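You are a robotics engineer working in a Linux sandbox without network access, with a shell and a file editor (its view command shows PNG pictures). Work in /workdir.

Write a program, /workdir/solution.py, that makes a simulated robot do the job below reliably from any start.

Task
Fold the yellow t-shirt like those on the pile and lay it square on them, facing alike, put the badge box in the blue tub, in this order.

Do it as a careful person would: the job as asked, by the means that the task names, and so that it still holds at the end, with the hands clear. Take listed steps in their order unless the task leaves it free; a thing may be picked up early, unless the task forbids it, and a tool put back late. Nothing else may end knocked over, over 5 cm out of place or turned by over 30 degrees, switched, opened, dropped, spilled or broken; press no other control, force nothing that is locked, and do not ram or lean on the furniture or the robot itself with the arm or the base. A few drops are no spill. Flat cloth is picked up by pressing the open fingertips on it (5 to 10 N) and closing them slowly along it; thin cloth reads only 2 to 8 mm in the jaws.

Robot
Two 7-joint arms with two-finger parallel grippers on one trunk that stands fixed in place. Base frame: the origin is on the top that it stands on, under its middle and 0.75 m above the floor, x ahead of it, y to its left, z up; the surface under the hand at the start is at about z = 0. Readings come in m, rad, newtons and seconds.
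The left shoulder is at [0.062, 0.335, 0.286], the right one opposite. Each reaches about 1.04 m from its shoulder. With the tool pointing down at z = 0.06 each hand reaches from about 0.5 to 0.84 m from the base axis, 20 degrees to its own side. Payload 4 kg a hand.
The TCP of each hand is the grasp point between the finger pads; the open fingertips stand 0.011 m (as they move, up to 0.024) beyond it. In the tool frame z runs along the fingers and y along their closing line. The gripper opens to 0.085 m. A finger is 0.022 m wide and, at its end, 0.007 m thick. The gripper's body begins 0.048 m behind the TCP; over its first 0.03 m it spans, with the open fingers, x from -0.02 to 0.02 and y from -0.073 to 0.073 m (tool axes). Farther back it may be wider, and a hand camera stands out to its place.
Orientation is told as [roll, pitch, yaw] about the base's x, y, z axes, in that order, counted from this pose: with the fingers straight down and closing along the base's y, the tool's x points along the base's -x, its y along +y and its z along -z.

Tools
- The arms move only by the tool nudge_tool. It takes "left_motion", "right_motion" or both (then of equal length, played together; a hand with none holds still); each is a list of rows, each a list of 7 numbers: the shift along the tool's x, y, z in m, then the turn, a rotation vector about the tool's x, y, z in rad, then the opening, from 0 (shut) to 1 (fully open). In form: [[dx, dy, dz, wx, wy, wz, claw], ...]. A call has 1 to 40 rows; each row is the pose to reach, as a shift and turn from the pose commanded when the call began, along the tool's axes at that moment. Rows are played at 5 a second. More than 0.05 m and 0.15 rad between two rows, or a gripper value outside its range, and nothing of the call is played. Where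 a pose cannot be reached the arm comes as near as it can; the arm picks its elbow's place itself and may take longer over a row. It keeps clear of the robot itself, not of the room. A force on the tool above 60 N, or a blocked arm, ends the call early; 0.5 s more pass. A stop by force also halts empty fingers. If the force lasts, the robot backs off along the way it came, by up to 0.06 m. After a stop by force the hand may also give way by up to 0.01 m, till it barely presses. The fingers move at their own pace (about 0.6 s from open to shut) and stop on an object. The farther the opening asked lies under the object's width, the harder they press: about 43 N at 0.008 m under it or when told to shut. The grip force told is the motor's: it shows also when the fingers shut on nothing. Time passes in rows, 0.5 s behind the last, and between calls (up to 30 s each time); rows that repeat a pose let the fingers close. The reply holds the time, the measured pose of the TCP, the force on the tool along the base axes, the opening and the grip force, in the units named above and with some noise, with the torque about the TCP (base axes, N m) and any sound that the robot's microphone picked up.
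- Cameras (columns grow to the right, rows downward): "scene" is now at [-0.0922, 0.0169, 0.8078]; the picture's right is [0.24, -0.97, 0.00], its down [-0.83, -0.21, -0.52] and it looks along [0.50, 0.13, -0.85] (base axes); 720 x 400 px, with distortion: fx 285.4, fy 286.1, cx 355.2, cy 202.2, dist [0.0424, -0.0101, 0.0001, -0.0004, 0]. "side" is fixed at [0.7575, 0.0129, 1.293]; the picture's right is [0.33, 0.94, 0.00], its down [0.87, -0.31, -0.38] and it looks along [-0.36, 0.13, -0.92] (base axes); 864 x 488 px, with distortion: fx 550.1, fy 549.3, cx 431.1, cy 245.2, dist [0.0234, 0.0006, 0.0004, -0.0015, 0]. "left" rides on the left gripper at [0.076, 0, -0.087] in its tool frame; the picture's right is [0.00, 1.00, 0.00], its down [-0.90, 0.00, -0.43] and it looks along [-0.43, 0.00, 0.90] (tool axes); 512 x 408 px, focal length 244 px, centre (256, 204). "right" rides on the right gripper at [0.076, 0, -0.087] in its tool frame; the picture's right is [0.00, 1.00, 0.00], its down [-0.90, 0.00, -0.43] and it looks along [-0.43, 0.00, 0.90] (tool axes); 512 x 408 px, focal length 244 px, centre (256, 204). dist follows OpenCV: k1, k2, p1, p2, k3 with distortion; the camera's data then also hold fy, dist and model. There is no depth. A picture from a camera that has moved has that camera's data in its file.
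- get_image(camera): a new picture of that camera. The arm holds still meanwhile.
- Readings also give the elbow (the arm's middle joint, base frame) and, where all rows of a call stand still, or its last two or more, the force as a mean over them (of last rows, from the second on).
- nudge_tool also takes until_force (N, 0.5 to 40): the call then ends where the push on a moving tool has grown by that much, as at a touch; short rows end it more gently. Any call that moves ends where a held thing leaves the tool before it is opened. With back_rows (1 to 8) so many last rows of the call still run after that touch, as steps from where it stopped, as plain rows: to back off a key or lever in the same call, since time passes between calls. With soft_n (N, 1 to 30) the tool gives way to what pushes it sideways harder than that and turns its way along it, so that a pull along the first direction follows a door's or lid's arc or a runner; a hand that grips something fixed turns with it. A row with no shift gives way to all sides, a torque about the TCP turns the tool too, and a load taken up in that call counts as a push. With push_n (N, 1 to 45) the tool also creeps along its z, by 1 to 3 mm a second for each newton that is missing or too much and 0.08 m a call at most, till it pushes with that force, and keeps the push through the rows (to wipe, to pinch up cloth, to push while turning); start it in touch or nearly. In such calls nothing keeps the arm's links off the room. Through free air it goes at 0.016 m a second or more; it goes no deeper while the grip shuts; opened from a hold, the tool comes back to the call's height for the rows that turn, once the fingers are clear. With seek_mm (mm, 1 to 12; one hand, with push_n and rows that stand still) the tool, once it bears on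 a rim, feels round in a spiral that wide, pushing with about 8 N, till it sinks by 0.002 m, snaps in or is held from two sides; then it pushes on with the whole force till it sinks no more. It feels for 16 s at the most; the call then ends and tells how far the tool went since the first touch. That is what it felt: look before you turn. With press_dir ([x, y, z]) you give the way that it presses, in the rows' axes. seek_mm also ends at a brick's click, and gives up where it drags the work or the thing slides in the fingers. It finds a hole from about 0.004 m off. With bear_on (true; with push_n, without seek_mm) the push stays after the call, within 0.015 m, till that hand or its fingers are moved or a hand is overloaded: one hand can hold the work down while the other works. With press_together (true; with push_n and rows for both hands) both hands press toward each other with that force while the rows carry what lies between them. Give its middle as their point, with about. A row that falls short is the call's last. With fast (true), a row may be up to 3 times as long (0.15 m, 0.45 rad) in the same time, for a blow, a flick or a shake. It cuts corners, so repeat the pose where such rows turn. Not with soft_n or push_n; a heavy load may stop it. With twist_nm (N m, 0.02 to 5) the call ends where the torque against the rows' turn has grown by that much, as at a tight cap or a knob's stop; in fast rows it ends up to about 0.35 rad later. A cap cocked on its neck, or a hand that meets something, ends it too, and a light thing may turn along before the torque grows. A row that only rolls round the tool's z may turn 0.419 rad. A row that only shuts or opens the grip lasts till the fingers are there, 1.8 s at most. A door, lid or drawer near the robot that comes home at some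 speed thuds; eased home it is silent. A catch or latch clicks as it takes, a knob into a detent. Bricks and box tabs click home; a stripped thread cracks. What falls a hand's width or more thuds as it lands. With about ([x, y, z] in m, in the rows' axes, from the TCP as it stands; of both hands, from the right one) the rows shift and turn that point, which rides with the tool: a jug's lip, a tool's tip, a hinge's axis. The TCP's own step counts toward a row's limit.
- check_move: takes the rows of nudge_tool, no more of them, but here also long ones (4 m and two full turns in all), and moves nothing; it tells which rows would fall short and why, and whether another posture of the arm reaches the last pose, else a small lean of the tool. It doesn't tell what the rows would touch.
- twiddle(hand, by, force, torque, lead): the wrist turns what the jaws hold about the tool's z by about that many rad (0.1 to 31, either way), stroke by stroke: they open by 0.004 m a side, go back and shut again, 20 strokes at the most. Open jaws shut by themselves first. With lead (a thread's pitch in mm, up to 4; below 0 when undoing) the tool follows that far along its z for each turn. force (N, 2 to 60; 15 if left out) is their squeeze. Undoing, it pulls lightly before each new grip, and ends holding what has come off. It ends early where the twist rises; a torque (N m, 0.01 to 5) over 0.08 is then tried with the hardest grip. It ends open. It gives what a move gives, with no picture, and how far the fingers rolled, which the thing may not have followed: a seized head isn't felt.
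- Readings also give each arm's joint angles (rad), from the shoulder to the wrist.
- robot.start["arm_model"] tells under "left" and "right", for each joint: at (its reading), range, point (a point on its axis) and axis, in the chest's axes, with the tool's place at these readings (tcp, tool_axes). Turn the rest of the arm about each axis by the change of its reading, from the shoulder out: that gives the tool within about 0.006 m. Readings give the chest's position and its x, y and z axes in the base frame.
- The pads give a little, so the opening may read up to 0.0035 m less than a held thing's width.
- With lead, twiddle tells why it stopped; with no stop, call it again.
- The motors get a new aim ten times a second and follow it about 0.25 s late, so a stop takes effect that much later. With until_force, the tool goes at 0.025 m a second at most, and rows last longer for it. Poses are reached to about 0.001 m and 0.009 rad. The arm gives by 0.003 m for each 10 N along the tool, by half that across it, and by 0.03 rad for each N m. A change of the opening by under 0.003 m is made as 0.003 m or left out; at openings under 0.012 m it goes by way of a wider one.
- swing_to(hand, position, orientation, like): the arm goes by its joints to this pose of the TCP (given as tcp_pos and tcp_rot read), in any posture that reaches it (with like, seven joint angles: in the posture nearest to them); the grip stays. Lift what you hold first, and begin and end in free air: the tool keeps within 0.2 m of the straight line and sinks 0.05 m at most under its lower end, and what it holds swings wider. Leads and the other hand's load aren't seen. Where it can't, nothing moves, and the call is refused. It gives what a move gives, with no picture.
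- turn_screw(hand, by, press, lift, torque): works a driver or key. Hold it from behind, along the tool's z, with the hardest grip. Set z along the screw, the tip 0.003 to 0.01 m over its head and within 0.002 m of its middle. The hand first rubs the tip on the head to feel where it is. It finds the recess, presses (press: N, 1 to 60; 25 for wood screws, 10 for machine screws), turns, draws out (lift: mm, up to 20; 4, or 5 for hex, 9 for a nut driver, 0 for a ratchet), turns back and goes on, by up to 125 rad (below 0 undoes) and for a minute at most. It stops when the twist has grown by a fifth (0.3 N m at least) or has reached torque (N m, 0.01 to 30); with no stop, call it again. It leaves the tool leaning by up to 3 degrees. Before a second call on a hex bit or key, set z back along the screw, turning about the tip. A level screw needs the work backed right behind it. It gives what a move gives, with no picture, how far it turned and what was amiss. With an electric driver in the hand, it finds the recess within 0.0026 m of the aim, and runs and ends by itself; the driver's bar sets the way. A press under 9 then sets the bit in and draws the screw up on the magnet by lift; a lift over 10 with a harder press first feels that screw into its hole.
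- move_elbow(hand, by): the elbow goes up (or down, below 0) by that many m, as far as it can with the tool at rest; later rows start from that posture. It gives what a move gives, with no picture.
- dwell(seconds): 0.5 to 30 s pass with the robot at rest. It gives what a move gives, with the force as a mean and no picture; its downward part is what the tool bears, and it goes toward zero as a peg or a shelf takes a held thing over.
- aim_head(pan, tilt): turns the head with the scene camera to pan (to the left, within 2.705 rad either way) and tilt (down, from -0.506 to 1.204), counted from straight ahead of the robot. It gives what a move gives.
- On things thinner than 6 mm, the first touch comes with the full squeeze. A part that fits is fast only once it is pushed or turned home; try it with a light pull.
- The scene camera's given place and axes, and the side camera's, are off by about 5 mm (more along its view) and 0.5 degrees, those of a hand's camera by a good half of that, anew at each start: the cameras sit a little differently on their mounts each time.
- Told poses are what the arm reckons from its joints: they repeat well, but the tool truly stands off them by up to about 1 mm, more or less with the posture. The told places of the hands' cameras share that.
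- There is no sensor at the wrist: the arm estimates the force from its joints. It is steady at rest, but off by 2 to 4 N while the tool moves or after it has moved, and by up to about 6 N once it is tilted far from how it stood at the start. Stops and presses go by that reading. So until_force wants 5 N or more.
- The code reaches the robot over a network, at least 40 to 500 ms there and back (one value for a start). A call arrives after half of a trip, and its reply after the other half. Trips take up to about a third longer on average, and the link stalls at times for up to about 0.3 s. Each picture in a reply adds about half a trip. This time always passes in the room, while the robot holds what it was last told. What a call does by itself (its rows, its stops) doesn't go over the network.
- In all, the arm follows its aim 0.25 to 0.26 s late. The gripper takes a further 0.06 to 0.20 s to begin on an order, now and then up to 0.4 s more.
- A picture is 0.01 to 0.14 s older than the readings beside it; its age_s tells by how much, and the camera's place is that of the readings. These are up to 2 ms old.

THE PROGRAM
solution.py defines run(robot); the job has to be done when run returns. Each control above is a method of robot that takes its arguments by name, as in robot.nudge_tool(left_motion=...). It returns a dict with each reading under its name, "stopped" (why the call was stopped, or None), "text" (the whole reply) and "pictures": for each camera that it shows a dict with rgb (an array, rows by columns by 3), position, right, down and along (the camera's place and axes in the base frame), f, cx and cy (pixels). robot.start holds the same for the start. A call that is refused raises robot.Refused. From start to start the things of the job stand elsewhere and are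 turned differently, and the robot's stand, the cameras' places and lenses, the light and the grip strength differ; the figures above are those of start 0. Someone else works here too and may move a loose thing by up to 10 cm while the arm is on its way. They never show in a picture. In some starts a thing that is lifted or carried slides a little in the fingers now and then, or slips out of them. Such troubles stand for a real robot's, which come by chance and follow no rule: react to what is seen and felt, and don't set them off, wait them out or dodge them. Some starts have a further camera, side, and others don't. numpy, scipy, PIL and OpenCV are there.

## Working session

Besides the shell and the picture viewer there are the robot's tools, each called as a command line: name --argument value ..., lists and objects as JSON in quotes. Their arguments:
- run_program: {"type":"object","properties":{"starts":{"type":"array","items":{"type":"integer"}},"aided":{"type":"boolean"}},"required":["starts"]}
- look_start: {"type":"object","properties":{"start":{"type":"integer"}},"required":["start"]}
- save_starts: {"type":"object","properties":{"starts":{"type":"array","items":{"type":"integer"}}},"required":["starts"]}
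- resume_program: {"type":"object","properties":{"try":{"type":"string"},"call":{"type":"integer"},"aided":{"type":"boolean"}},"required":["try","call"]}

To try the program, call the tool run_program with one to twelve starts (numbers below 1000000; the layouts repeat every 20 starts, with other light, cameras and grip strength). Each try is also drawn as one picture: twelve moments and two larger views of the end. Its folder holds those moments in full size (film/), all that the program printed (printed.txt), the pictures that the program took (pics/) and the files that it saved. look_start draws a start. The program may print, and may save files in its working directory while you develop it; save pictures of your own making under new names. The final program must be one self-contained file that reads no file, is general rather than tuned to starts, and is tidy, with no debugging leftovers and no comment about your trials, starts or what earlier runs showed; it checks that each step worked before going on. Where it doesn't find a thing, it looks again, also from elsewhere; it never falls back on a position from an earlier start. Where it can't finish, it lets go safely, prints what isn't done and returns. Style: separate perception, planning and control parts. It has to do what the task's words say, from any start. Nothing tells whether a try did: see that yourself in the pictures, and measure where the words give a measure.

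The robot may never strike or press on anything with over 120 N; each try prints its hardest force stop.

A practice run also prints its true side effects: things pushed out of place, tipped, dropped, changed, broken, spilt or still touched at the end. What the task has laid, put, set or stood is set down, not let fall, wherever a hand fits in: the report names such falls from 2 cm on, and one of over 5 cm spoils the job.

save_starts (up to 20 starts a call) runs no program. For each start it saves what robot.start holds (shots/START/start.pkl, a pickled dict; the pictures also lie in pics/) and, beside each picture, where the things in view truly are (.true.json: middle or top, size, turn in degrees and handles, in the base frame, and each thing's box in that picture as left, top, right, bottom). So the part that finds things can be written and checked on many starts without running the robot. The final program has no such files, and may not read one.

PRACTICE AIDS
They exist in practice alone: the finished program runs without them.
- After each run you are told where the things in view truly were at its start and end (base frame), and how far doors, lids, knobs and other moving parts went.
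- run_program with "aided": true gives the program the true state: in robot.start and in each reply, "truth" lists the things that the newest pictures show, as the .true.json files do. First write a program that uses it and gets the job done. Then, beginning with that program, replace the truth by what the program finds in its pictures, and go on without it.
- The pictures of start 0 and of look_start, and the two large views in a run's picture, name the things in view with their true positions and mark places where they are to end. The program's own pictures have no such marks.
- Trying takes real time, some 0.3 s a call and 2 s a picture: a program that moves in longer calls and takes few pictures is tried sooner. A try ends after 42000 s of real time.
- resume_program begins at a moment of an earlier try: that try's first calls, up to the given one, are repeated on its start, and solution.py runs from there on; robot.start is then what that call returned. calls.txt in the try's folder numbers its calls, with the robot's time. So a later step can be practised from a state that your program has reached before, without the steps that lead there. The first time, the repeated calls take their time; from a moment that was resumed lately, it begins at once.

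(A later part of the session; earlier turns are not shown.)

```bash
cd /workdir; ls; wc -l src/*; cat build.sh; cat src/a_head.py
```

```text
__pycache__
build.sh
dev
old
pics
runs
shots
sim
solution.py
src
start0
  138 src/a_head.py
  370 src/b_perception.py
  216 src/c_planning.py
  192 src/d_control.py
  214 src/e_desk.py
  320 src/f_shirt.py
 1450 total
#!/bin/bash
# build.sh            -> final solution.py
# build.sh MIN file   -> dev build with watchdog
cd /workdir
if [ $# -eq 0 ]; then cat src/?_*.py > solution.py
else m=$1; shift; { cat src/?_*.py; echo; echo "DEADLINE = $(( $(date +%s) + m*60 ))"; cat dev/tail.py "$@"; } > solution.py; fi
python3 -m py_compile solution.py && echo built $(date) $(wc -l < solution.py)
"""Fold the yellow t-shirt onto the pile, then put the badge box in the blue tub.

The shirt is lifted and regripped by its lowest point until it hangs from two opposite corners. It
is laid out flat with the print up, and its lower half is folded under. Then it is pinched along one
side fold and let down on the pile in a zigzag, which tucks both sides under. The basket, the pile's
board and the box's tray are slid aside as far as the work needs, and slid back afterwards.

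Lengths are in m and angles in degrees, in the base frame, unless said otherwise.
"""
import cv2
import numpy as np
from scipy import ndimage
from scipy.optimize import least_squares, minimize
from scipy.spatial.transform import Rotation

# ================================================================ what is known beforehand

HANDS = ('left', 'right')
OTHER = {'left': 'right', 'right': 'left'}
SIDE = {'left': 1, 'right': -1}
SHOULDER = {hand: np.array([0.06, 0.33 * SIDE[hand], 0.286]) for hand in HANDS}
HEAD = np.array([-0.16, 0.0, 0.875])
FINGERS_DOWN = np.diag([-1.0, 1.0, -1.0])
OPEN = 0.085
FINGER_WIDTH = 0.022
TIP = 0.024                     # shut fingertips beyond the TCP
CAMERA = np.array([0.076, 0.0, -0.111])     # a hand's camera in the tool's axes, from the fingertips
SIGHT = np.array([-0.2, 0.0, 1.0])          # the middle of what it sees past the fingers
UPPER_ARM, FOREARM, WRIST_TO_TIP = 0.421, 0.314, 0.334
WRIST_REACH = (0.30, 0.705)     # easy distances from shoulder to wrist
WRIST_BEND, WRIST_ROLL = 103.0, 150.0
ROW_TIME = 0.2

TABLE = np.array([[0.0, -0.44], [0.74, 0.92]])      # nearest right and farthest left corner
BASKET = (0.31, 0.24, 0.06)
BOARD = (0.39, 0.32, 0.006)     # under the pile
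BOX = (0.075, 0.05, 0.03)
TRAY = (0.105, 0.085, 0.009)
TUB = (0.15, 0.11, 0.035)
FLOOR_THICKNESS = 0.004         # of the tray and the tub

# Points of the flat shirt are (u, v): u from the middle outward, v from the neck downward.
TOP_EDGE = np.array([(0.0, 0.02), (0.04, 0.016), (0.077, 0.001), (0.092, 0.013), (0.212, 0.063), (0.374, 0.17)])
HALF_SPAN, HALF_WIDTH, SHIRT_LENGTH = 0.374, 0.235, 0.68
PRINT_ZONE = np.array([[-0.1, 0.11], [0.1, 0.3]])


class Trouble(Exception):
    """A step did not work out."""


def persist(step, recover, tries=3):
    """Do a step; after trouble, recover and try it again."""
    for tries_left in reversed(range(tries)):
        try:
            return step()
        except Trouble as trouble:
            recover()
            if not tries_left:
                raise
            print(f'Trying again: {trouble}.')


# ================================================================ geometry

def norm(vector):
    return float(np.linalg.norm(vector))


def unit(vector):
    return np.asarray(vector, float) / (norm(vector) + 1e-12)


def heading(vector):
    return float(np.degrees(np.arctan2(vector[1], vector[0])))


def direction(angle):
    return np.array([np.cos(np.radians(angle)), np.sin(np.radians(angle))])


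def wrap(angle, period=360.0):
    return (angle + period / 2) % period - period / 2


def at_height(points, z):
    points = np.asarray(points, float)[..., :2]
    return np.concatenate([points, np.full(points.shape[:-1] + (1,), float(z))], -1)


def grid(low, high, cell):
    """Points of a plane, indexed by their first and then their second coordinate."""
    return np.stack(np.meshgrid(*(np.arange(a, b, cell) for a, b in zip(low, high)), indexing='ij'), -1)


class Place:
    """A flat thing's own axes on the table: the first points to `angle`, the second to its left."""

    def __init__(self, x, y, angle):
        self.origin = np.array([x, y], float)
        self.angle = float(angle)
        self.axes = np.array([direction(angle), direction(angle + 90)])

    def world(self, points):
        return self.origin + np.asarray(points, float) @ self.axes

    def local(self, points):
        return (np.asarray(points, float)[..., :2] - self.origin) @ self.axes.T


class Block(Place):
    """An upright box-shaped thing."""

    def __init__(self, x, y, angle, size, foot=0.0):
        super().__init__(x, y, angle)
        self.size = np.array(size, float)
        self.foot, self.top = foot, foot + size[2]

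    def corners(self, margin=0.0):
        return self.world(np.array([(1, 1), (-1, 1), (-1, -1), (1, -1)]) * (self.size[:2] / 2 + margin))

    def vertices(self):
        return np.vstack([at_height(self.corners(), z) for z in (self.foot, self.top)])

    def covers(self, points, margin=0.0):
        return (abs(self.local(points)) < self.size[:2] / 2 + margin).all(-1)


def collar_place(pile):
    """The (u, v) axes of the pile's topmost shirt."""
    return Place(*pile.world((-pile.size[0] / 2, 0)), pile.angle - 90)


def top_edge(u):
    """The points of the shirt's neckline and shoulders at some u."""
    return np.stack([u, np.interp(np.abs(u), *TOP_EDGE.T)], -1)
```

```bash
cd /workdir; cat src/f_shirt.py
```

```text
# ================================================================ the job: the shirt

PINCH_FORCE = 8.0
DIAGONAL = 0.68                 # a shirt that hangs this long is held by a corner
LOWEST_REACH = 0.18             # z under which a level hand's camera would meet the basket
TIP_GUESSES = ((0.03, 0.01), (0.035, 0.06), (0.035, -0.035), (0.05, 0.03))     # rise and depth
SPREAD_Y = 0.045                # y of the flat shirt's middle
FOLD_X, COLLAR_Y = 0.48, -0.21  # where the halved shirt's collar lands
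DRAG = 0.045                    # how far it is dragged on from there, which pulls its lower layer straight
SIDE_FOLD_SLACK = 0.003         # what a side fold's rounding takes up
CROSS_FOLD_SLACK = 0.016        # what the cross fold's rounding takes up
HEM_GRIP = 0.033                # how far from the hem it is pinched together with the chest
FOLD_GRIP = 0.012               # how far from the cross fold's edge it is pinched
COLLAR_GRIPS = ((0.09, 0.04), (0.09, 0.07), (0.09, 0.11))      # (u, v) beside the collar
LAYS = 4                        # how often the shirt is laid on the pile at the most


class Folder:
    """Spreads the shirt out, folds it and lays it on the pile."""

    def __init__(self, rig, desk):
        self.rig, self.desk = rig, desk
        self.tried = []
        self.lays, self.neat = 0, False

    # ---------------------------------------------------------------- gripping

    def require(self, *hands):
        if not all(self.rig.holds_cloth(hand) for hand in hands):
            raise Trouble('the shirt is not in the fingers')

    def pinch(self, spots, height=0.0, gap=PINCH_GAP):
        """Press the open fingertips on flat cloth and close them along it. Spots: hand -> (point, yaw)."""
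        down = {hand: touching(hand, at_height(point, height + 0.004), yaw, gap)
                for hand, (point, yaw) in spots.items()}
        self.rig.hop({hand: shifted(down[hand], (0, 0, 0.04)) for hand in down}, {**down, 'speed': 0.1})
        closing = np.r_[gap, np.linspace(gap, 0.007, int(gap / 0.025) + 2), 0]
        for gaps in (closing, (0, 0)):
            tracks = {hand: np.array([shifted(self.rig.now[hand], gap=step) for step in gaps]) for hand in down}
            if self.rig.play(tracks, push_n=PINCH_FORCE):
                break
        self.require(*down)

    def release(self, *hands):
        """Open the fingers; near the table, draw them out along their length."""
        loose = {hand: shifted(self.rig.now[hand], gap=min(self.rig.gap(hand) + 0.035, OPEN)) for hand in hands}
        lifted = {hand: shifted(there, -0.11 * (there[2] < 0.2) * tool_axes(*there[3:6])[:, 2]) for hand, there in loose.items()}
        self.rig.try_move(loose, {'rows': 1}, lifted, speed=0.25)

    def put_down(self):
        """Lower whatever the hands hold to the table's middle and let go of it."""
        hands = [hand for hand in HANDS if self.rig.holds_cloth(hand)]
        if hands:
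            spots = {hand: (0.45, -0.02 + 0.12 * SIDE[hand] * (len(hands) - 1)) for hand in hands}
            high = max(0.4 if len(hands) > 1 else 0.65, *(self.rig.tip(hand)[2] for hand in hands))
            for hand in set(HANDS) - set(hands):
                self.release(hand)
                self.rig.try_move({hand: upright(hand, (0.42, 0.45 * SIDE[hand], 0.35), gap=OPEN)})
            self.rig.try_move(*({hand: upright(hand, (*spots[hand], z)) for hand in hands} for z in (high, 0.05)))
        self.release(*HANDS)

    # ---------------------------------------------------------------- looking

    def survey(self):
        """Look at the table with both hands and the head."""
        self.rig.settle({hand: viewpoint(hand, np.array([0.43, y]), 0.42, 90.0 * SIDE[hand])
                         for hand, y in (('left', 0.31), ('right', -0.07))})
        return Cloth([self.rig.look(camera) for camera in (*HANDS, 'scene')], self.desk.pile)

    def look_closely(self, place):
        """See the shirt from its neck to its cross fold in one picture; give it and its place anew."""
        middle = place.world((0, 0.22))
        yaw = easy_yaw('right', middle, place.angle + 90)
        self.rig.hop({'left': upright('left', (0.42, 0.55, 0.42), gap=OPEN), 'right': viewpoint('right', middle, 0.4, yaw)})
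        cloth = Cloth([self.rig.look('right')], self.desk.pile)
        return cloth, cloth.find_print(self.desk.ink)

    # ---------------------------------------------------------------- from a heap to two corners

    def pick_up(self, cloth):
        """Take the heap by a fold on its top; give the hand that has it."""
        rig = self.rig
        hand = 'left' if cloth.thickest_spot()[1] > 0.15 else 'right'
        rig.hop({OTHER[hand]: reaching_in(OTHER[hand], (0.6, 0.1 * SIDE[OTHER[hand]], 0.35), 0.2, OPEN),
                 hand: viewpoint(hand, cloth.thickest_spot(), 0.33)})
        spot = Cloth([rig.look(hand)], self.desk.pile, 0.05).thickest_spot()
        for z in (0.085, 0.055, 0.03) if cloth.area < 0.12 else ():
            down = upright(hand, at_height(spot, z), gap=0.06)
            rig.try_move({hand: shifted(down, (0, 0, 0.08))}, {hand: down}, {hand: shifted(down, gap=0)}, speed=0.3)
            if rig.holds_cloth(hand):
                return hand
        self.pinch({hand: (spot, outward(hand, spot))})
        return hand

    def pick_up_by_collar(self, place, height):
        """Take the shirt beside its collar, from where it unfurls best; give the hand that has it."""
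        hand = 'left' if place.origin[1] > 0.5 else 'right'
        spots = iter(place.world(np.multiply(COLLAR_GRIPS, (-SIDE[hand], 1))))
        self.rig.hop({OTHER[hand]: upright(OTHER[hand], (0.42, 0.62 * SIDE[OTHER[hand]], 0.4), gap=OPEN)})
        persist(lambda: self.pinch({hand: (next(spots), place.angle + 90)}, height), lambda: self.release(hand))
        return hand

    def hang_up(self, holder, height):
        """Raise the shirt clear of the table, which is then cleared, and make the other hand ready."""
        rig, taker = self.rig, OTHER[holder]
        high = upright(holder, at_height(rig.tip(holder), 0.6))
        rig.move({holder: high}, {holder: hanging_pose(holder, height)}, speed=0.35, calm=6)
        self.require(holder)
        if holder == 'right':
            self.desk.send_board_home()
        ready = reaching_in(taker, (0.6, 0.1 * SIDE[taker], 0.35), 0.2, OPEN)
        if norm(ready[:3] - rig.tip(taker)) > 0.03:
            rig.hop({taker: ready})

    def find_tip(self, holder, rise, depth):
        """Bring the free hand's camera level with the lowest lobe; give its place once it is still."""
        rig, taker, last = self.rig, OTHER[holder], None
        for _ in range(8):
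            self.require(holder)
            head = rig.look('scene')
            hanging = hanging_cloth(head, rig.tip(holder), self.desk.pile)
            if not len(hanging):
                continue
            rough = lowest_part(hanging, 0.02)
            height = max(rough[2] + 0.02, LOWEST_REACH)
            if abs(height - rig.tip(taker)[2]) > 0.07:
                rig.move({taker: reaching_in(taker, at_height(rig.tip(holder), height), 0.17, OPEN)})
                continue
            tip = hanging_tip(rig.look(taker), head, rig.tip(holder), self.desk.pile, rise, depth)
            if tip is not None and last is not None and norm(tip - last) < 0.025:
                return (tip + last) / 2
            last = tip
        if last is None:
            raise Trouble('the end of the hanging shirt is not to be seen')
        return last

    def take_tip(self, holder):
        """Grip the lowest lobe of the hanging shirt with the free hand."""
        rig, taker = self.rig, OTHER[holder]
        for rise, depth in TIP_GUESSES:
            tip = self.find_tip(holder, rise, depth)
            there = reaching_in(taker, tip, -0.02, OPEN)
            rig.move({taker: reaching_in(taker, tip, 0.08, OPEN)}, {taker: there, 'speed': 0.2},
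                     {taker: shifted(there, gap=0)})
            if rig.holds_cloth(taker):
                return
            rig.move({taker: reaching_in(taker, at_height(rig.tip(holder), tip[2]), 0.17, OPEN)})
        raise Trouble('the end of the hanging shirt cannot be gripped')

    def hand_over(self, holder):
        """Raise the lower grip over the upper one, which then lets go."""
        rig, riser = self.rig, OTHER[holder]
        length = norm(rig.tip(holder) - rig.tip(riser)) - 0.03
        top = hanging_pose(riser, 0.97)
        below = top[:3] + length * np.array([0, 0.2 * SIDE[holder], -0.98])
        end = {riser: top, holder: reaching_in(holder, below, 0.0, 0.0)}
        rig.move(*wheel(rig.now, end, riser), speed=0.35, calm=5)
        rig.move({holder: shifted(end[holder], gap=OPEN)}, {'rows': 2},
                 {holder: reaching_in(holder, below, 0.15, OPEN)},
                 {holder: reaching_in(holder, at_height(top, 0.26), 0.17, OPEN)})

    def take_corners(self, holder):
        """Regrip by the lowest point till the hands have two opposite corners, and hold them level."""
        rig = self.rig
        for regrips in range(5):
            self.take_tip(holder)
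            length = norm(rig.tip('left') - rig.tip('right'))
            if regrips and length > DIAGONAL - 0.02 * (regrips - 1):
                break
            self.hand_over(holder)
            holder = OTHER[holder]
        else:
            raise Trouble('the shirt does not unfurl')
        end = {hand: upright(hand, (0.70, 0.155 + SIDE[hand] * length / 2, 0.55), 90.0 * SIDE[hand]) for hand in HANDS}
        rig.move(*wheel(rig.now, end, OTHER[holder]), speed=0.35, calm=5)
        self.require(*HANDS)

    def lay_doubled(self, cloth, place, height=0.0):
        """Take the shirt by two corners and lay it doubled along that diagonal, which bares the shoulders."""
        holder = self.pick_up_by_collar(place, height) if place else self.pick_up(cloth)
        self.hang_up(holder, 0.97 if place else 0.85)
        self.tried.clear()
        self.take_corners(holder)
        self.rig.carry(Hold(self.rig.now), (0.73, 0.155, 0.5, 90), (0.215, 0.155, 0.015, 90), calm=3)
        self.release(*HANDS)

    # ---------------------------------------------------------------- spreading and folding

    def spread(self, cloth, place):
        """Lift the shirt by its shoulders and lay it out with the print up; give the hem's heading."""
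        rig = self.rig
        self.pinch(fold_line_pinches(shoulder_spots(cloth, place), 90))
        hold = Hold(rig.now)
        x, start, _, line = hold.stance
        y = SPREAD_Y + (hold.stance[:2] - place.origin) @ direction(line)
        rig.carry(hold, (max(x, 0.48), (start + y) / 2, 0.3, (line + 90) / 2), (0.62, y, 0.64, 90), (0.78, y, 0.61, 90))
        self.require(*HANDS)
        if shows_print(rig.look('scene'), hold.stance):
            rig.carry(hold, (0.24, y, 0.63, 90))
            toward, path = 180.0, ((0.26, 0.57), (0.74, 0.22), (0.74, 0.02))
        else:
            toward, path = 0.0, ((0.77, 0.51), (0.3, 0.08), (0.16, 0.06), (0.15, 0.015))
        rig.carry(hold, *((x, y, z, 90) for x, z in path), calm=3)
        self.release(*HANDS)
        return toward

    def fold_in_half(self, toward):
        """Lift the spread shirt by both side seams, turn its chest to the right and lay it down chest up."""
        rig, length, goal = self.rig, self.desk.pile.size[0], 180.0 - toward
        cloth = self.survey()
        place = cloth.find_hem(toward)
        if not place:
            raise Trouble('the hem does not lie flat')
        self.pinch(fold_line_pinches(seam_spots(cloth, place, length + 0.002), goal))
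        hold = Hold(rig.now)
        x, y, _, line = hold.stance
        rig.tauten(hold, 2 * (HALF_WIDTH - EDGE_GRIP) - 0.004)
        high, end = length + 0.05, COLLAR_Y + DRAG + length
        rig.carry(hold, (x, y, 0.2, line), (x, y, high, line), (FOLD_X, -0.05, high, goal),
                  (FOLD_X, COLLAR_Y - 0.01, high, goal))
        self.require(*HANDS)
        rig.carry(hold, (FOLD_X, COLLAR_Y + 0.025, length - 0.015, goal), (FOLD_X, end - 0.035, 0.025, goal),
                  (FOLD_X, end, 0.01, goal), speed=0.25, calm=3)
        self.release(*HANDS)

    def lay_on_pile(self, cloth, place):
        """Pinch both layers along one side fold and let the shirt down on the pile in a zigzag."""
        rig, pile = self.rig, self.desk.pile
        u = pile.size[1] / 2 + SIDE_FOLD_SLACK
        fold = pile.size[0] + fold_misfits(cloth, place, pile.size[0])[1]
        hem = 2 * fold + CROSS_FOLD_SLACK - SHIRT_LENGTH
        grips = np.array([(u, hem + HEM_GRIP), (u, fold - FOLD_GRIP)])
        self.pinch(fold_line_pinches(place.world(grips), pile.angle), gap=DEEP_PINCH_GAP)
        hold = Hold(rig.now)
        x, y, _, line = hold.stance
        stances = zigzag(pile, grips)
        rig.carry(hold, (x - 0.05, y, 0.2, line), (x - 0.12, y, stances[0][2], line), stances[0], speed=0.25)
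        self.require(*HANDS)
        rig.carry(hold, *stances[1:], speed=0.2, calm=2)
        self.release(*HANDS)

    # ---------------------------------------------------------------- the whole fold

    def check_on_pile(self):
        """Tell whether the shirt stays on the pile; if it does not lie square, begin it anew."""
        rig, desk, pile = self.rig, self.desk, self.desk.pile
        rig.hop({'right': upright('right', (0.42, -0.2, 0.35), gap=OPEN), 'left': viewpoint('left', pile.origin, 0.42, 90.0)})
        view = rig.look('left')
        cloth = Cloth([view], None, pile.top + FOLDED_HEIGHT / 2)
        place = cloth.find_print(desk.ink)
        self.lays += 1
        self.neat = bool(place) and lies_square(view, cloth, place, pile)
        if self.neat or self.lays == LAYS:
            desk.pile = Block(*pile.origin, pile.angle, pile.size + (0, 0, FOLDED_HEIGHT))
            return True
        print('Trying again: the shirt does not lie square.')
        self.lay_doubled(cloth, place or collar_place(pile), pile.top)
        return False

    def next_step(self):
        """Do what the shirt, as it lies, needs next; tell whether it is then on the pile."""
        desk = self.desk
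        whole = self.survey()
        if self.lays and whole.area < 0.015:
            return self.check_on_pile()
        if not whole.area:
            raise Trouble('the shirt is not to be seen')
        place = whole.find_print(desk.ink)
        if place:
            cloth, place = self.look_closely(place)
        if place and is_halved(cloth, place, desk.pile) and self.may_try('lay on pile'):
            desk.shirt_end = whole.points[whole.mask][:, 1].max() + 0.012
            desk.slide_board(max(PILE_NEAR, desk.shirt_end + BOARD[1] / 2))
            desk.shirt_end = TABLE[0, 1]
            self.lay_on_pile(cloth, place)
            return self.check_on_pile()
        desk.send_board_home()
        neck = None if place else whole.find_neck()
        if neck and self.may_try('spread'):
            self.fold_in_half(self.spread(whole, neck))
        else:
            self.lay_doubled(whole, place if self.may_try('take by the collar') else None)
        return False

    def may_try(self, step):
        """Allow each step three times since the shirt was last shaken out."""
        self.tried.append(step)
        return self.tried.count(step) <= 3

    def fold(self):
        for _ in range(16):
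            try:
                if self.next_step():
                    return
            except Trouble as trouble:
                print(f'Trying again: {trouble}.')
                self.put_down()
        raise Trouble('the shirt could not be folded')


# ================================================================ the job

def run(robot):
    rig = Rig(robot)
    desk = Desk(rig)
    folder = Folder(rig, desk)
    to_do = [('find the things', lambda: persist(desk.survey, rig.withdraw)),
             ('make room', lambda: persist(desk.make_room, desk.let_go)),
             ('fold the shirt onto the pile', folder.fold),
             ('put the moved things back', lambda: persist(desk.put_back, desk.let_go)),
             ('put the badge box in the tub', lambda: persist(desk.put_box_in_tub, desk.let_go)),
             ('take the hands away', rig.withdraw)]
    for index, (_, step) in enumerate(to_do):
        try:
            step()
        except Trouble as trouble:
            print(f'Giving up: {trouble}. Not done: ' + ', '.join(name for name, _ in to_do[index:]) + '.')
            return
    print('The badge box is in the tub, and the shirt is on the pile'
          + ('.' if folder.neat else ', but not done neatly.'))
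```

```bash
cd /workdir; cat src/b_perception.py
```

```text
# ================================================================ perception

CELL = 0.002
FOLDED_HEIGHT = 0.022           # of the fresh shirt above the pile
EDGE_DROP = 0.014               # the rounded edges of a folded shirt lie this far under its top


def yellowness(rgb):
    r, g, b = np.moveaxis(rgb, -1, 0)
    return (np.minimum(r, g) - b) / (np.maximum(r, g) + 10) * (g < 1.1 * r)


def is_yellow(rgb):
    return yellowness(rgb) > 0.3


def inkiness(rgb):
    """From 0 on plain yellow cloth to 1 on its print."""
    yellow = yellowness(rgb)
    return np.clip(1.3 - 1.5 * yellow / np.median(yellow[yellow > 0.3]), 0, 1) if (yellow > 0.3).any() else 0 * yellow


def is_red(rgb):
    r, g, b = np.moveaxis(rgb, -1, 0)
    return (r > 1.7 * g + 8) & (r > 1.6 * b + 8) & (g - b < 0.3 * (r - b))


def is_blue(rgb):
    r, g, b = np.moveaxis(rgb, -1, 0)
    return (b > 1.6 * r + 5) & (b > 1.15 * g)


def largest_patch(mask, least=1):
    """The largest connected patch of a mask; empty if it has fewer than `least` cells."""
    labels, count = ndimage.label(mask)
    sizes = np.bincount(labels.ravel(), minlength=2)[1:]
    return labels == (1 + sizes.argmax() if count and sizes.max() >= least else -1)


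class View:
    """A picture with its camera. `clear` tells the pixels that no limb hides.

    For a camera on a hand, `gap` is the opening of that hand's fingers.
    """

    def __init__(self, picture, limbs, gap=None):
        self.on_hand = gap is not None
        self.rgb = cv2.GaussianBlur(np.asarray(picture['rgb'], np.float32), (0, 0), 0.7)
        self.position = np.array(picture['position'], float)
        self.axes = np.array([picture['right'], picture['down'], picture['along']], float)
        self.focal = np.array([picture['f'], picture.get('fy', picture['f'])], float)
        self.centre = np.array([picture['cx'], picture['cy']], float)
        self.distortion = np.array(picture.get('dist', np.zeros(5)), float)
        height, width = self.rgb.shape[:2]
        pixels = np.dstack(np.meshgrid(np.arange(1.5, width, 4), np.arange(1.5, height, 4)))
        flat = cv2.undistortPoints(((pixels - self.centre) / self.focal).reshape(-1, 1, 2), np.eye(3), self.distortion)
        across, down = np.moveaxis(flat.reshape(pixels.shape), -1, 0)
        rays = np.dstack([across, down, np.ones_like(down)]) @ self.axes
        rays /= np.linalg.norm(rays, axis=-1, keepdims=True)
        hidden = np.zeros(down.shape, bool)
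        if self.on_hand:
            hidden = (down > 0.115) & ((abs(across) > 3.6 * gap - 0.03) | (down > 0.5))
        for a, b, radius in limbs:
            for offset in np.linspace(a, b, 12) - self.position:
                hidden |= rays @ offset > np.sqrt(max(offset @ offset - radius ** 2, 0))
        self.clear = cv2.resize(np.uint8(~hidden), (width, height), interpolation=cv2.INTER_NEAREST)

    def project(self, points):
        local = (np.asarray(points, float) - self.position) @ self.axes.T
        x, y = np.moveaxis(np.clip(local[..., :2] / np.maximum(local[..., 2:], 1e-6), -20, 20), -1, 0)
        k1, k2, p1, p2, k3 = self.distortion
        square = np.minimum(x * x + y * y, 3.5)
        gain = 1 + square * (k1 + square * (k2 + square * k3))
        return np.stack([x * gain + 2 * p1 * x * y + p2 * (square + 2 * x * x),
                         y * gain + 2 * p2 * x * y + p1 * (square + 2 * y * y)], -1) * self.focal + self.centre

    def sample(self, points, image=None):
        """The picture's colours, or another image's values, at a two-dimensional array of points."""
        pixels = self.project(points).astype(np.float32)
        return cv2.remap(self.rgb if image is None else image, pixels, None, cv2.INTER_LINEAR)

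    def sees(self, points):
        return self.sample(points, self.clear.astype(np.float32)) > 0.99

    def without(self, block):
        """The picture with a block blacked out."""
        corners = block.corners(0.012)
        rim = np.linspace(corners, np.roll(corners, 1, 0), 20).reshape(-1, 2)
        points = np.vstack([at_height(rim, z) for z in (block.foot, block.top + 0.012)])
        points = points[(points - self.position) @ self.axes[2] > 0.05]
        if len(points) < 3:
            return self.rgb
        hull = cv2.convexHull(np.rint(self.project(points)).astype(np.int32))
        return cv2.fillPoly(self.rgb.copy(), [hull], (0, 0, 0))


# ---------------------------------------------------------------- rigid things

def find_block(view, colour, size, foot, zone):
    """Fit a block's silhouette to the largest patch of a colour within a zone of the table, or None."""
    points = grid(*zone, CELL)
    tops = at_height(points, foot + size[2])
    coloured = colour(view.sample(tops)) & view.sees(tops)
    closed = ndimage.binary_fill_holes(ndimage.binary_closing(np.pad(coloured, 6), iterations=5))[6:-6, 6:-6]
    patch = largest_patch(ndimage.binary_opening(closed, iterations=5), 0.3 * size[0] * size[1] / CELL ** 2)
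    if not patch.any():
        return None
    patch = ndimage.binary_dilation(patch, iterations=3) & coloured
    hull = cv2.convexHull(points[patch].astype(np.float32))[:, 0]
    normals = direction(np.arange(0, 360, 5)).T
    extents = (hull @ normals.T).max(0) + CELL / 2

    def misfit(p):
        rays = Block(*p[:3], size, foot).vertices() - view.position
        seen = view.position[:2] + rays[:, :2] * (foot + size[2] - view.position[2]) / rays[:, 2:]
        return (seen @ normals.T).max(0) - p[3] - extents     # p[3] allows for blur and round corners

    best = min((least_squares(misfit, [*hull.mean(0), angle, 0], loss='soft_l1', f_scale=0.002, x_scale='jac')
                for angle in (-60, 0, 60)), key=lambda result: result.cost)
    found = Block(*best.x[:2], wrap(best.x[2], 180), size, foot)
    whole = view.sees(at_height(found.corners(0.004), found.top)[None]).all()
    return found if whole and np.median(abs(best.fun)) < 0.004 and abs(best.x[3]) < 0.09 * size[0] else None


def find_rim(view, size, near, reach, angles):
    """The rectangular rim near a point along which the picture gets darker inward, or None."""
    cell = 0.003 if size[0] > 0.2 else 0.0015
    extent = reach + norm(size[:2]) / 2 + 0.01
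    points = at_height(grid(near - extent, near + extent, cell), size[2])
    shade = np.log(view.sample(points).max(-1) + 10)
    slopes = [ndimage.gaussian_filter(shade, 1.0, order=order) for order in ((1, 0), (0, 1))]
    usable = ndimage.binary_erosion(view.sees(points), iterations=3) & ~ndimage.binary_dilation(
        is_red(view.sample(points)) | is_yellow(view.sample(points)), iterations=3)
    steps = np.arange(-reach, reach + 1e-9, cell)
    first = int(round((extent - reach) / cell))
    best = (0.0, None)
    for angle in angles:
        corners = Block(0, 0, angle, size).corners(-cell)
        scores = []
        for a, b in zip(corners, np.roll(corners, -1, 0)):
            outward = unit(a + b)
            slope = (slopes[0] * outward[0] + slopes[1] * outward[1]) * usable
            edge = np.maximum(slope / (abs(slope) + 0.06), -0.1)
            cells = np.rint(np.linspace(0.88 * a + 0.12 * b, 0.12 * a + 0.88 * b, 20) / cell).astype(int) + first
            scores.append(np.mean([edge[i:i + len(steps), j:j + len(steps)] for i, j in cells], 0))
        score = np.mean(scores, 0)
        i, j = np.unravel_index(score.argmax(), score.shape)
        if score[i, j] > best[0]:
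            best = (score[i, j], Block(near[0] + steps[i], near[1] + steps[j], angle, size))
    return best[1] if best[0] > 0.3 else None


def find_pile(view, zone, top):
    """The rectangle round the folded shirts, with its first axis from the collar to the fold, or None."""
    points = grid(*zone, CELL)
    edges = at_height(points, top - EDGE_DROP)
    yellow = ndimage.binary_opening(is_yellow(view.sample(edges)) & view.sees(edges), iterations=3)
    patch = ndimage.binary_fill_holes(largest_patch(yellow, 0.04 / CELL ** 2))
    if not patch.any():
        return None
    centre, sides, angle = cv2.minAreaRect(points[patch].astype(np.float32))
    pile = Block(*centre, angle + 90 * (sides[1] > sides[0]), (max(sides) + CELL, min(sides) + CELL, top))
    whole = view.sees(at_height(pile.corners(0.004), top - EDGE_DROP)[None]).all()
    marks = find_marks(view, pile)
    if not whole or marks is None or patch.sum() * CELL ** 2 < 0.8 * sides[0] * sides[1]:
        return None
    lettering, stripe = pile.local(marks)
    return Block(*centre, wrap(pile.angle + 180 * (stripe[0] < lettering[0])), pile.size)


def find_marks(view, pile):
    """The middles of the topmost print and of the red stripe under its lettering, or None."""
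    points = pile.world(grid(-0.36 * pile.size[:2], 0.36 * pile.size[:2], CELL))
    colours = view.sample(at_height(points, pile.top))
    ink = ndimage.binary_opening(~is_yellow(colours))
    stripe = largest_patch(colours[..., 0] > 1.9 * colours[..., 1], 10)
    return np.array([points[ink].mean(0), points[stripe].mean(0)]) if ink.any() and stripe.any() else None


def read_print(view, pile):
    """The ink on the pile's topmost shirt, over the cells of PRINT_ZONE."""
    return inkiness(view.sample(at_height(collar_place(pile).world(grid(*PRINT_ZONE, CELL)), pile.top)))


# ---------------------------------------------------------------- the hanging shirt

def hanging_cloth(view, grip, pile):
    """The points that look like cloth on the upright plane through a grip that faces the camera."""
    across = direction(heading(grip - view.position) + 90)
    plane = grid((-0.25, 0.04), (0.25, grip[2]), 0.003)
    points = np.dstack([grip[:2] + plane[..., :1] * across, plane[..., 1]])
    return points[largest_patch(ndimage.binary_opening(is_yellow(view.sample(points, view.without(pile)))), 60)]


def lowest_part(cloth, rise):
    """The middle of the lowest lobe of hanging cloth, `rise` above its end."""
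    end = cloth[cloth[:, 2] < cloth[:, 2].min() + 0.004].mean(0)
    level = cloth[abs(cloth[:, 2] - end[2] - rise) < 0.004]
    apart = np.linalg.norm(level - end, axis=1)
    return level[apart < apart.min() + 0.012].mean(0)


def hanging_tip(level_view, head_view, grip, pile, rise, depth):
    """Where to grip the lowest lobe, `rise` above its end, or None.

    A level view gives the line to it and the head a stretch of that line. The point of this stretch
    is taken that is nearest to `depth` beyond the plumb line of the grip.
    """
    cloth = hanging_cloth(level_view, grip, pile)
    if not len(cloth):
        return None
    spot = lowest_part(cloth, rise)
    sight = unit(spot - level_view.position)
    depths = np.arange(-0.14, 0.14, 0.002)
    colours = head_view.without(pile)
    for slack in (0.0, 0.01, 0.025):
        hits = is_yellow(head_view.sample(spot + np.outer(depths, sight)[None] + (0, 0, slack), colours))
        stretch = depths[largest_patch(hits[0], 4)]
        if len(stretch):
            margin = min(0.024, np.ptp(stretch) / 2)
            return spot + sight * np.clip(depth, stretch[0] + margin, stretch[-1] - margin)
    return None


def shows_print(view, stance):
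    """Whether a shirt that hangs from its shoulders at a stance has its print toward a camera."""
    plane = grid((-0.1, -0.3), (0.1, -0.03), 0.003)
    points = np.dstack([stance[:2] + plane[..., :1] * direction(stance[3]), stance[2] + plane[..., 1]])
    yellow = is_yellow(view.sample(points))
    ink = ndimage.binary_fill_holes(yellow) & ~yellow & view.sees(points)
    return ink.sum() * 0.003 ** 2 > 0.001


# ---------------------------------------------------------------- the lying shirt

class Cloth:
    """The shirt as seen from above, each spot taken from the best view of it; `pile` is left out."""

    def __init__(self, views, pile, height=0.004):
        self.points = grid(*TABLE, CELL)
        points = at_height(self.points, height)
        colours = np.zeros(points.shape, np.float32)
        coarseness = np.full(points.shape[:2], np.inf)
        for view in views:
            distance = np.linalg.norm(points - view.position, axis=-1) * (1 if view.on_hand else 10)
            better = view.sees(points) & (distance < coarseness)
            colours[better] = view.sample(points, view.without(pile) if pile else None)[better]
            coarseness[better] = distance[better]
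        self.seen = np.isfinite(coarseness)
        yellow = ndimage.binary_opening(is_yellow(colours), iterations=2)
        self.mask = ndimage.binary_fill_holes(largest_patch(yellow, 0.004 / CELL ** 2))
        self.area = self.mask.sum() * CELL ** 2
        bare = np.pad(self.seen & ~self.mask, 1)
        self.outside_by = CELL * (ndimage.distance_transform_edt(~self.mask)
                                  - ndimage.distance_transform_edt(~bare)[1:-1, 1:-1])
        self.ink = np.float32(inkiness(colours) * (self.mask & self.seen & (self.outside_by < -0.01)))

    @staticmethod
    def _read(layer, points):
        cells = (np.atleast_2d(points) - TABLE[0]) / CELL
        return ndimage.map_coordinates(layer, np.moveaxis(cells, -1, 0), output=float, order=1, mode='nearest')

    def distance(self, points):
        """How far points lie outside the cloth; negative on it."""
        return self._read(self.outside_by, points)

    def thickest_spot(self):
        return self.points.reshape(-1, 2)[ndimage.distance_transform_edt(self.mask).argmax()]

    def edge(self, point, outward, reach=0.06):
        """Where the cloth ends on the way outward through a point."""
        line = point + np.outer(np.arange(reach, -reach, -0.001), outward)
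        return line[np.argmax(np.r_[self.distance(line)[:-1] < 0, True])]

    def find_neck(self):
        """The shirt's place by the outline of its neck and shoulders, or None."""
        line = top_edge(np.linspace(-0.13, 0.13, 27))

        def misfits(origins, angle):
            on, under = (origins[..., None, :] + Place(0, 0, angle).world(part - top_edge(0.0))
                         for part in (line, line[::3] + (0, 0.03)))
            return np.concatenate([self.distance(on), np.maximum(self.distance(under) + 0.015, 0),
                                   0.02 * (1 - self._read(self.seen.view(np.uint8), on))], -1)

        rim = self.points[self.mask & (self.outside_by > -1.5 * CELL)][::2]
        if not len(rim):
            return None
        angles = np.arange(0, 360, 5)
        costs = np.array([np.linalg.norm(misfits(rim, angle), axis=-1) for angle in angles])
        best = min((least_squares(lambda p: misfits(p[:2], p[2]), [*rim[costs[i].argmin()], angles[i]],
                                  x_scale=(1, 1, 500)) for i in costs.min(1).argsort()[:8]), key=lambda fit: fit.cost)
        self.neck_misfit = norm(best.fun) / np.sqrt(len(line))
        return Place(*Place(*best.x).world(-top_edge(0.0)), wrap(best.x[2])) if self.neck_misfit < 0.0035 else None

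    def find_hem(self, toward):
        """The shirt's place by its hem, which is the cloth's end toward some heading, or None."""
        points = self.points[self.mask]
        if not len(points):
            return None
        left, right = (points[(points @ direction(toward + turn)).argmax()] for turn in (45, -45))
        if not 0.8 < norm(right - left) / (2 * HALF_WIDTH) < 1.1:
            return None
        rough = Place(*(left + right) / 2, heading(right - left))
        left, right = (self.edge(rough.world((u, 0)), rough.axes[1], 0.04) for u in (-0.16, 0.16))
        hem = Place(*(left + right) / 2, heading(right - left))
        return Place(*hem.world((0, -SHIRT_LENGTH)), hem.angle) if abs(wrap(hem.angle + 90 - toward)) < 25 else None

    def find_print(self, ink):
        """The shirt's place by its print, whose ink is given, or None."""
        middle = PRINT_ZONE.mean(0)
        cells = grid(*PRINT_ZONE, CELL) - middle
        centred = np.float32(ink - ink.mean())

        def peak(angle):
            turn = cv2.getRotationMatrix2D(tuple((np.array(ink.shape[::-1]) - 1) / 2), float(angle), 1.0)
            scores = cv2.filter2D(self.ink, -1, cv2.warpAffine(centred, turn, ink.shape[::-1]))
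            return scores.max(), *self.points.reshape(-1, 2)[scores.argmax()], angle

        def unlikeness(p):
            seen = self._read(self.ink, Place(*p).world(cells))
            return 1 - unit((seen - seen.mean()).ravel()) @ unit(centred.ravel())

        start = np.array(max(map(peak, range(0, 360, 8)))[1:])
        best = minimize(unlikeness, start, method='Nelder-Mead',
                        options={'initial_simplex': start + np.vstack([np.zeros(3), np.diag([0.004, 0.004, 3])]),
                                 'xatol': 0.1, 'fatol': 1e-4})
        self.print_misfit = best.fun
        return Place(*Place(*best.x).world(-middle), wrap(best.x[2])) if best.fun < 0.5 else None


def fold_misfits(cloth, place, length):
    """By how much the cloth reaches beyond the line of the cross fold, on both sides of the chest."""
    return np.array([place.local(cloth.edge(place.world((u, length)), place.axes[1], 0.1))[1] - length
                     for u in (-0.12, 0.12)])


def is_halved(cloth, place, pile):
    """Whether the shirt lies with its chest flat and its cross fold where the pile's shirts have theirs."""
    length = pile.size[0]
    chest = place.world(grid((-0.15, 0.055), (0.15, length - 0.03), 0.01))
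    return (abs(fold_misfits(cloth, place, length) - 0.004).max() < 0.021 and abs(wrap(place.angle)) < 25
            and (cloth.distance(chest) < 0).mean() > 0.98)


def creased_area(view, place, pile):
    """The area well inside the pile's outline that shows a crease or an edge, print and collar aside."""
    points = pile.world(grid(-pile.size[:2] / 2, pile.size[:2] / 2, CELL))
    colours = view.sample(at_height(points, pile.top + FOLDED_HEIGHT))
    u, v = np.moveaxis(place.local(points), -1, 0)
    plain = (abs(u) > np.where(v < 0.125, 0.1, 0.088)) | (v > 0.28)
    slope = ndimage.gaussian_gradient_magnitude(np.log(colours[..., :2].sum(-1) + 10), 2) / CELL
    return (plain & pile.covers(points, -0.024) & (v > 0.07) & (slope > 22)).sum() * CELL ** 2


def overhangs(cloth, pile):
    """How far the cloth reaches beyond the pile's fold and beyond its sides, at spots along each of them."""
    target, (length, width) = collar_place(pile), pile.size[:2]
    edges = [((-width / 2 + 0.03, length), (width / 2 - 0.03, length), target.axes[1]),
             *(((side * width / 2, 0.08), (side * width / 2, length - 0.04), side * target.axes[0]) for side in (1, -1))]
    return np.array([[(cloth.edge(spot, outward) - spot) @ outward for spot in target.world(np.linspace(a, b, 20))]
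                     for a, b, outward in edges])


def lies_square(view, cloth, place, pile):
    """Whether the shirt on the pile is smooth, has its print over the pile's and its edges along the pile's."""
    target, middle = collar_place(pile), PRINT_ZONE.mean(0)
    offset = abs(target.local(place.world(middle)) - middle).max()
    beyond = overhangs(cloth, pile)
    return (offset < 0.018 and abs(wrap(place.angle - target.angle)) < 6 and abs(beyond).max() < 0.021
            and np.ptp(beyond, axis=1).max() < 0.02 and creased_area(view, place, pile) < 0.0006)
```

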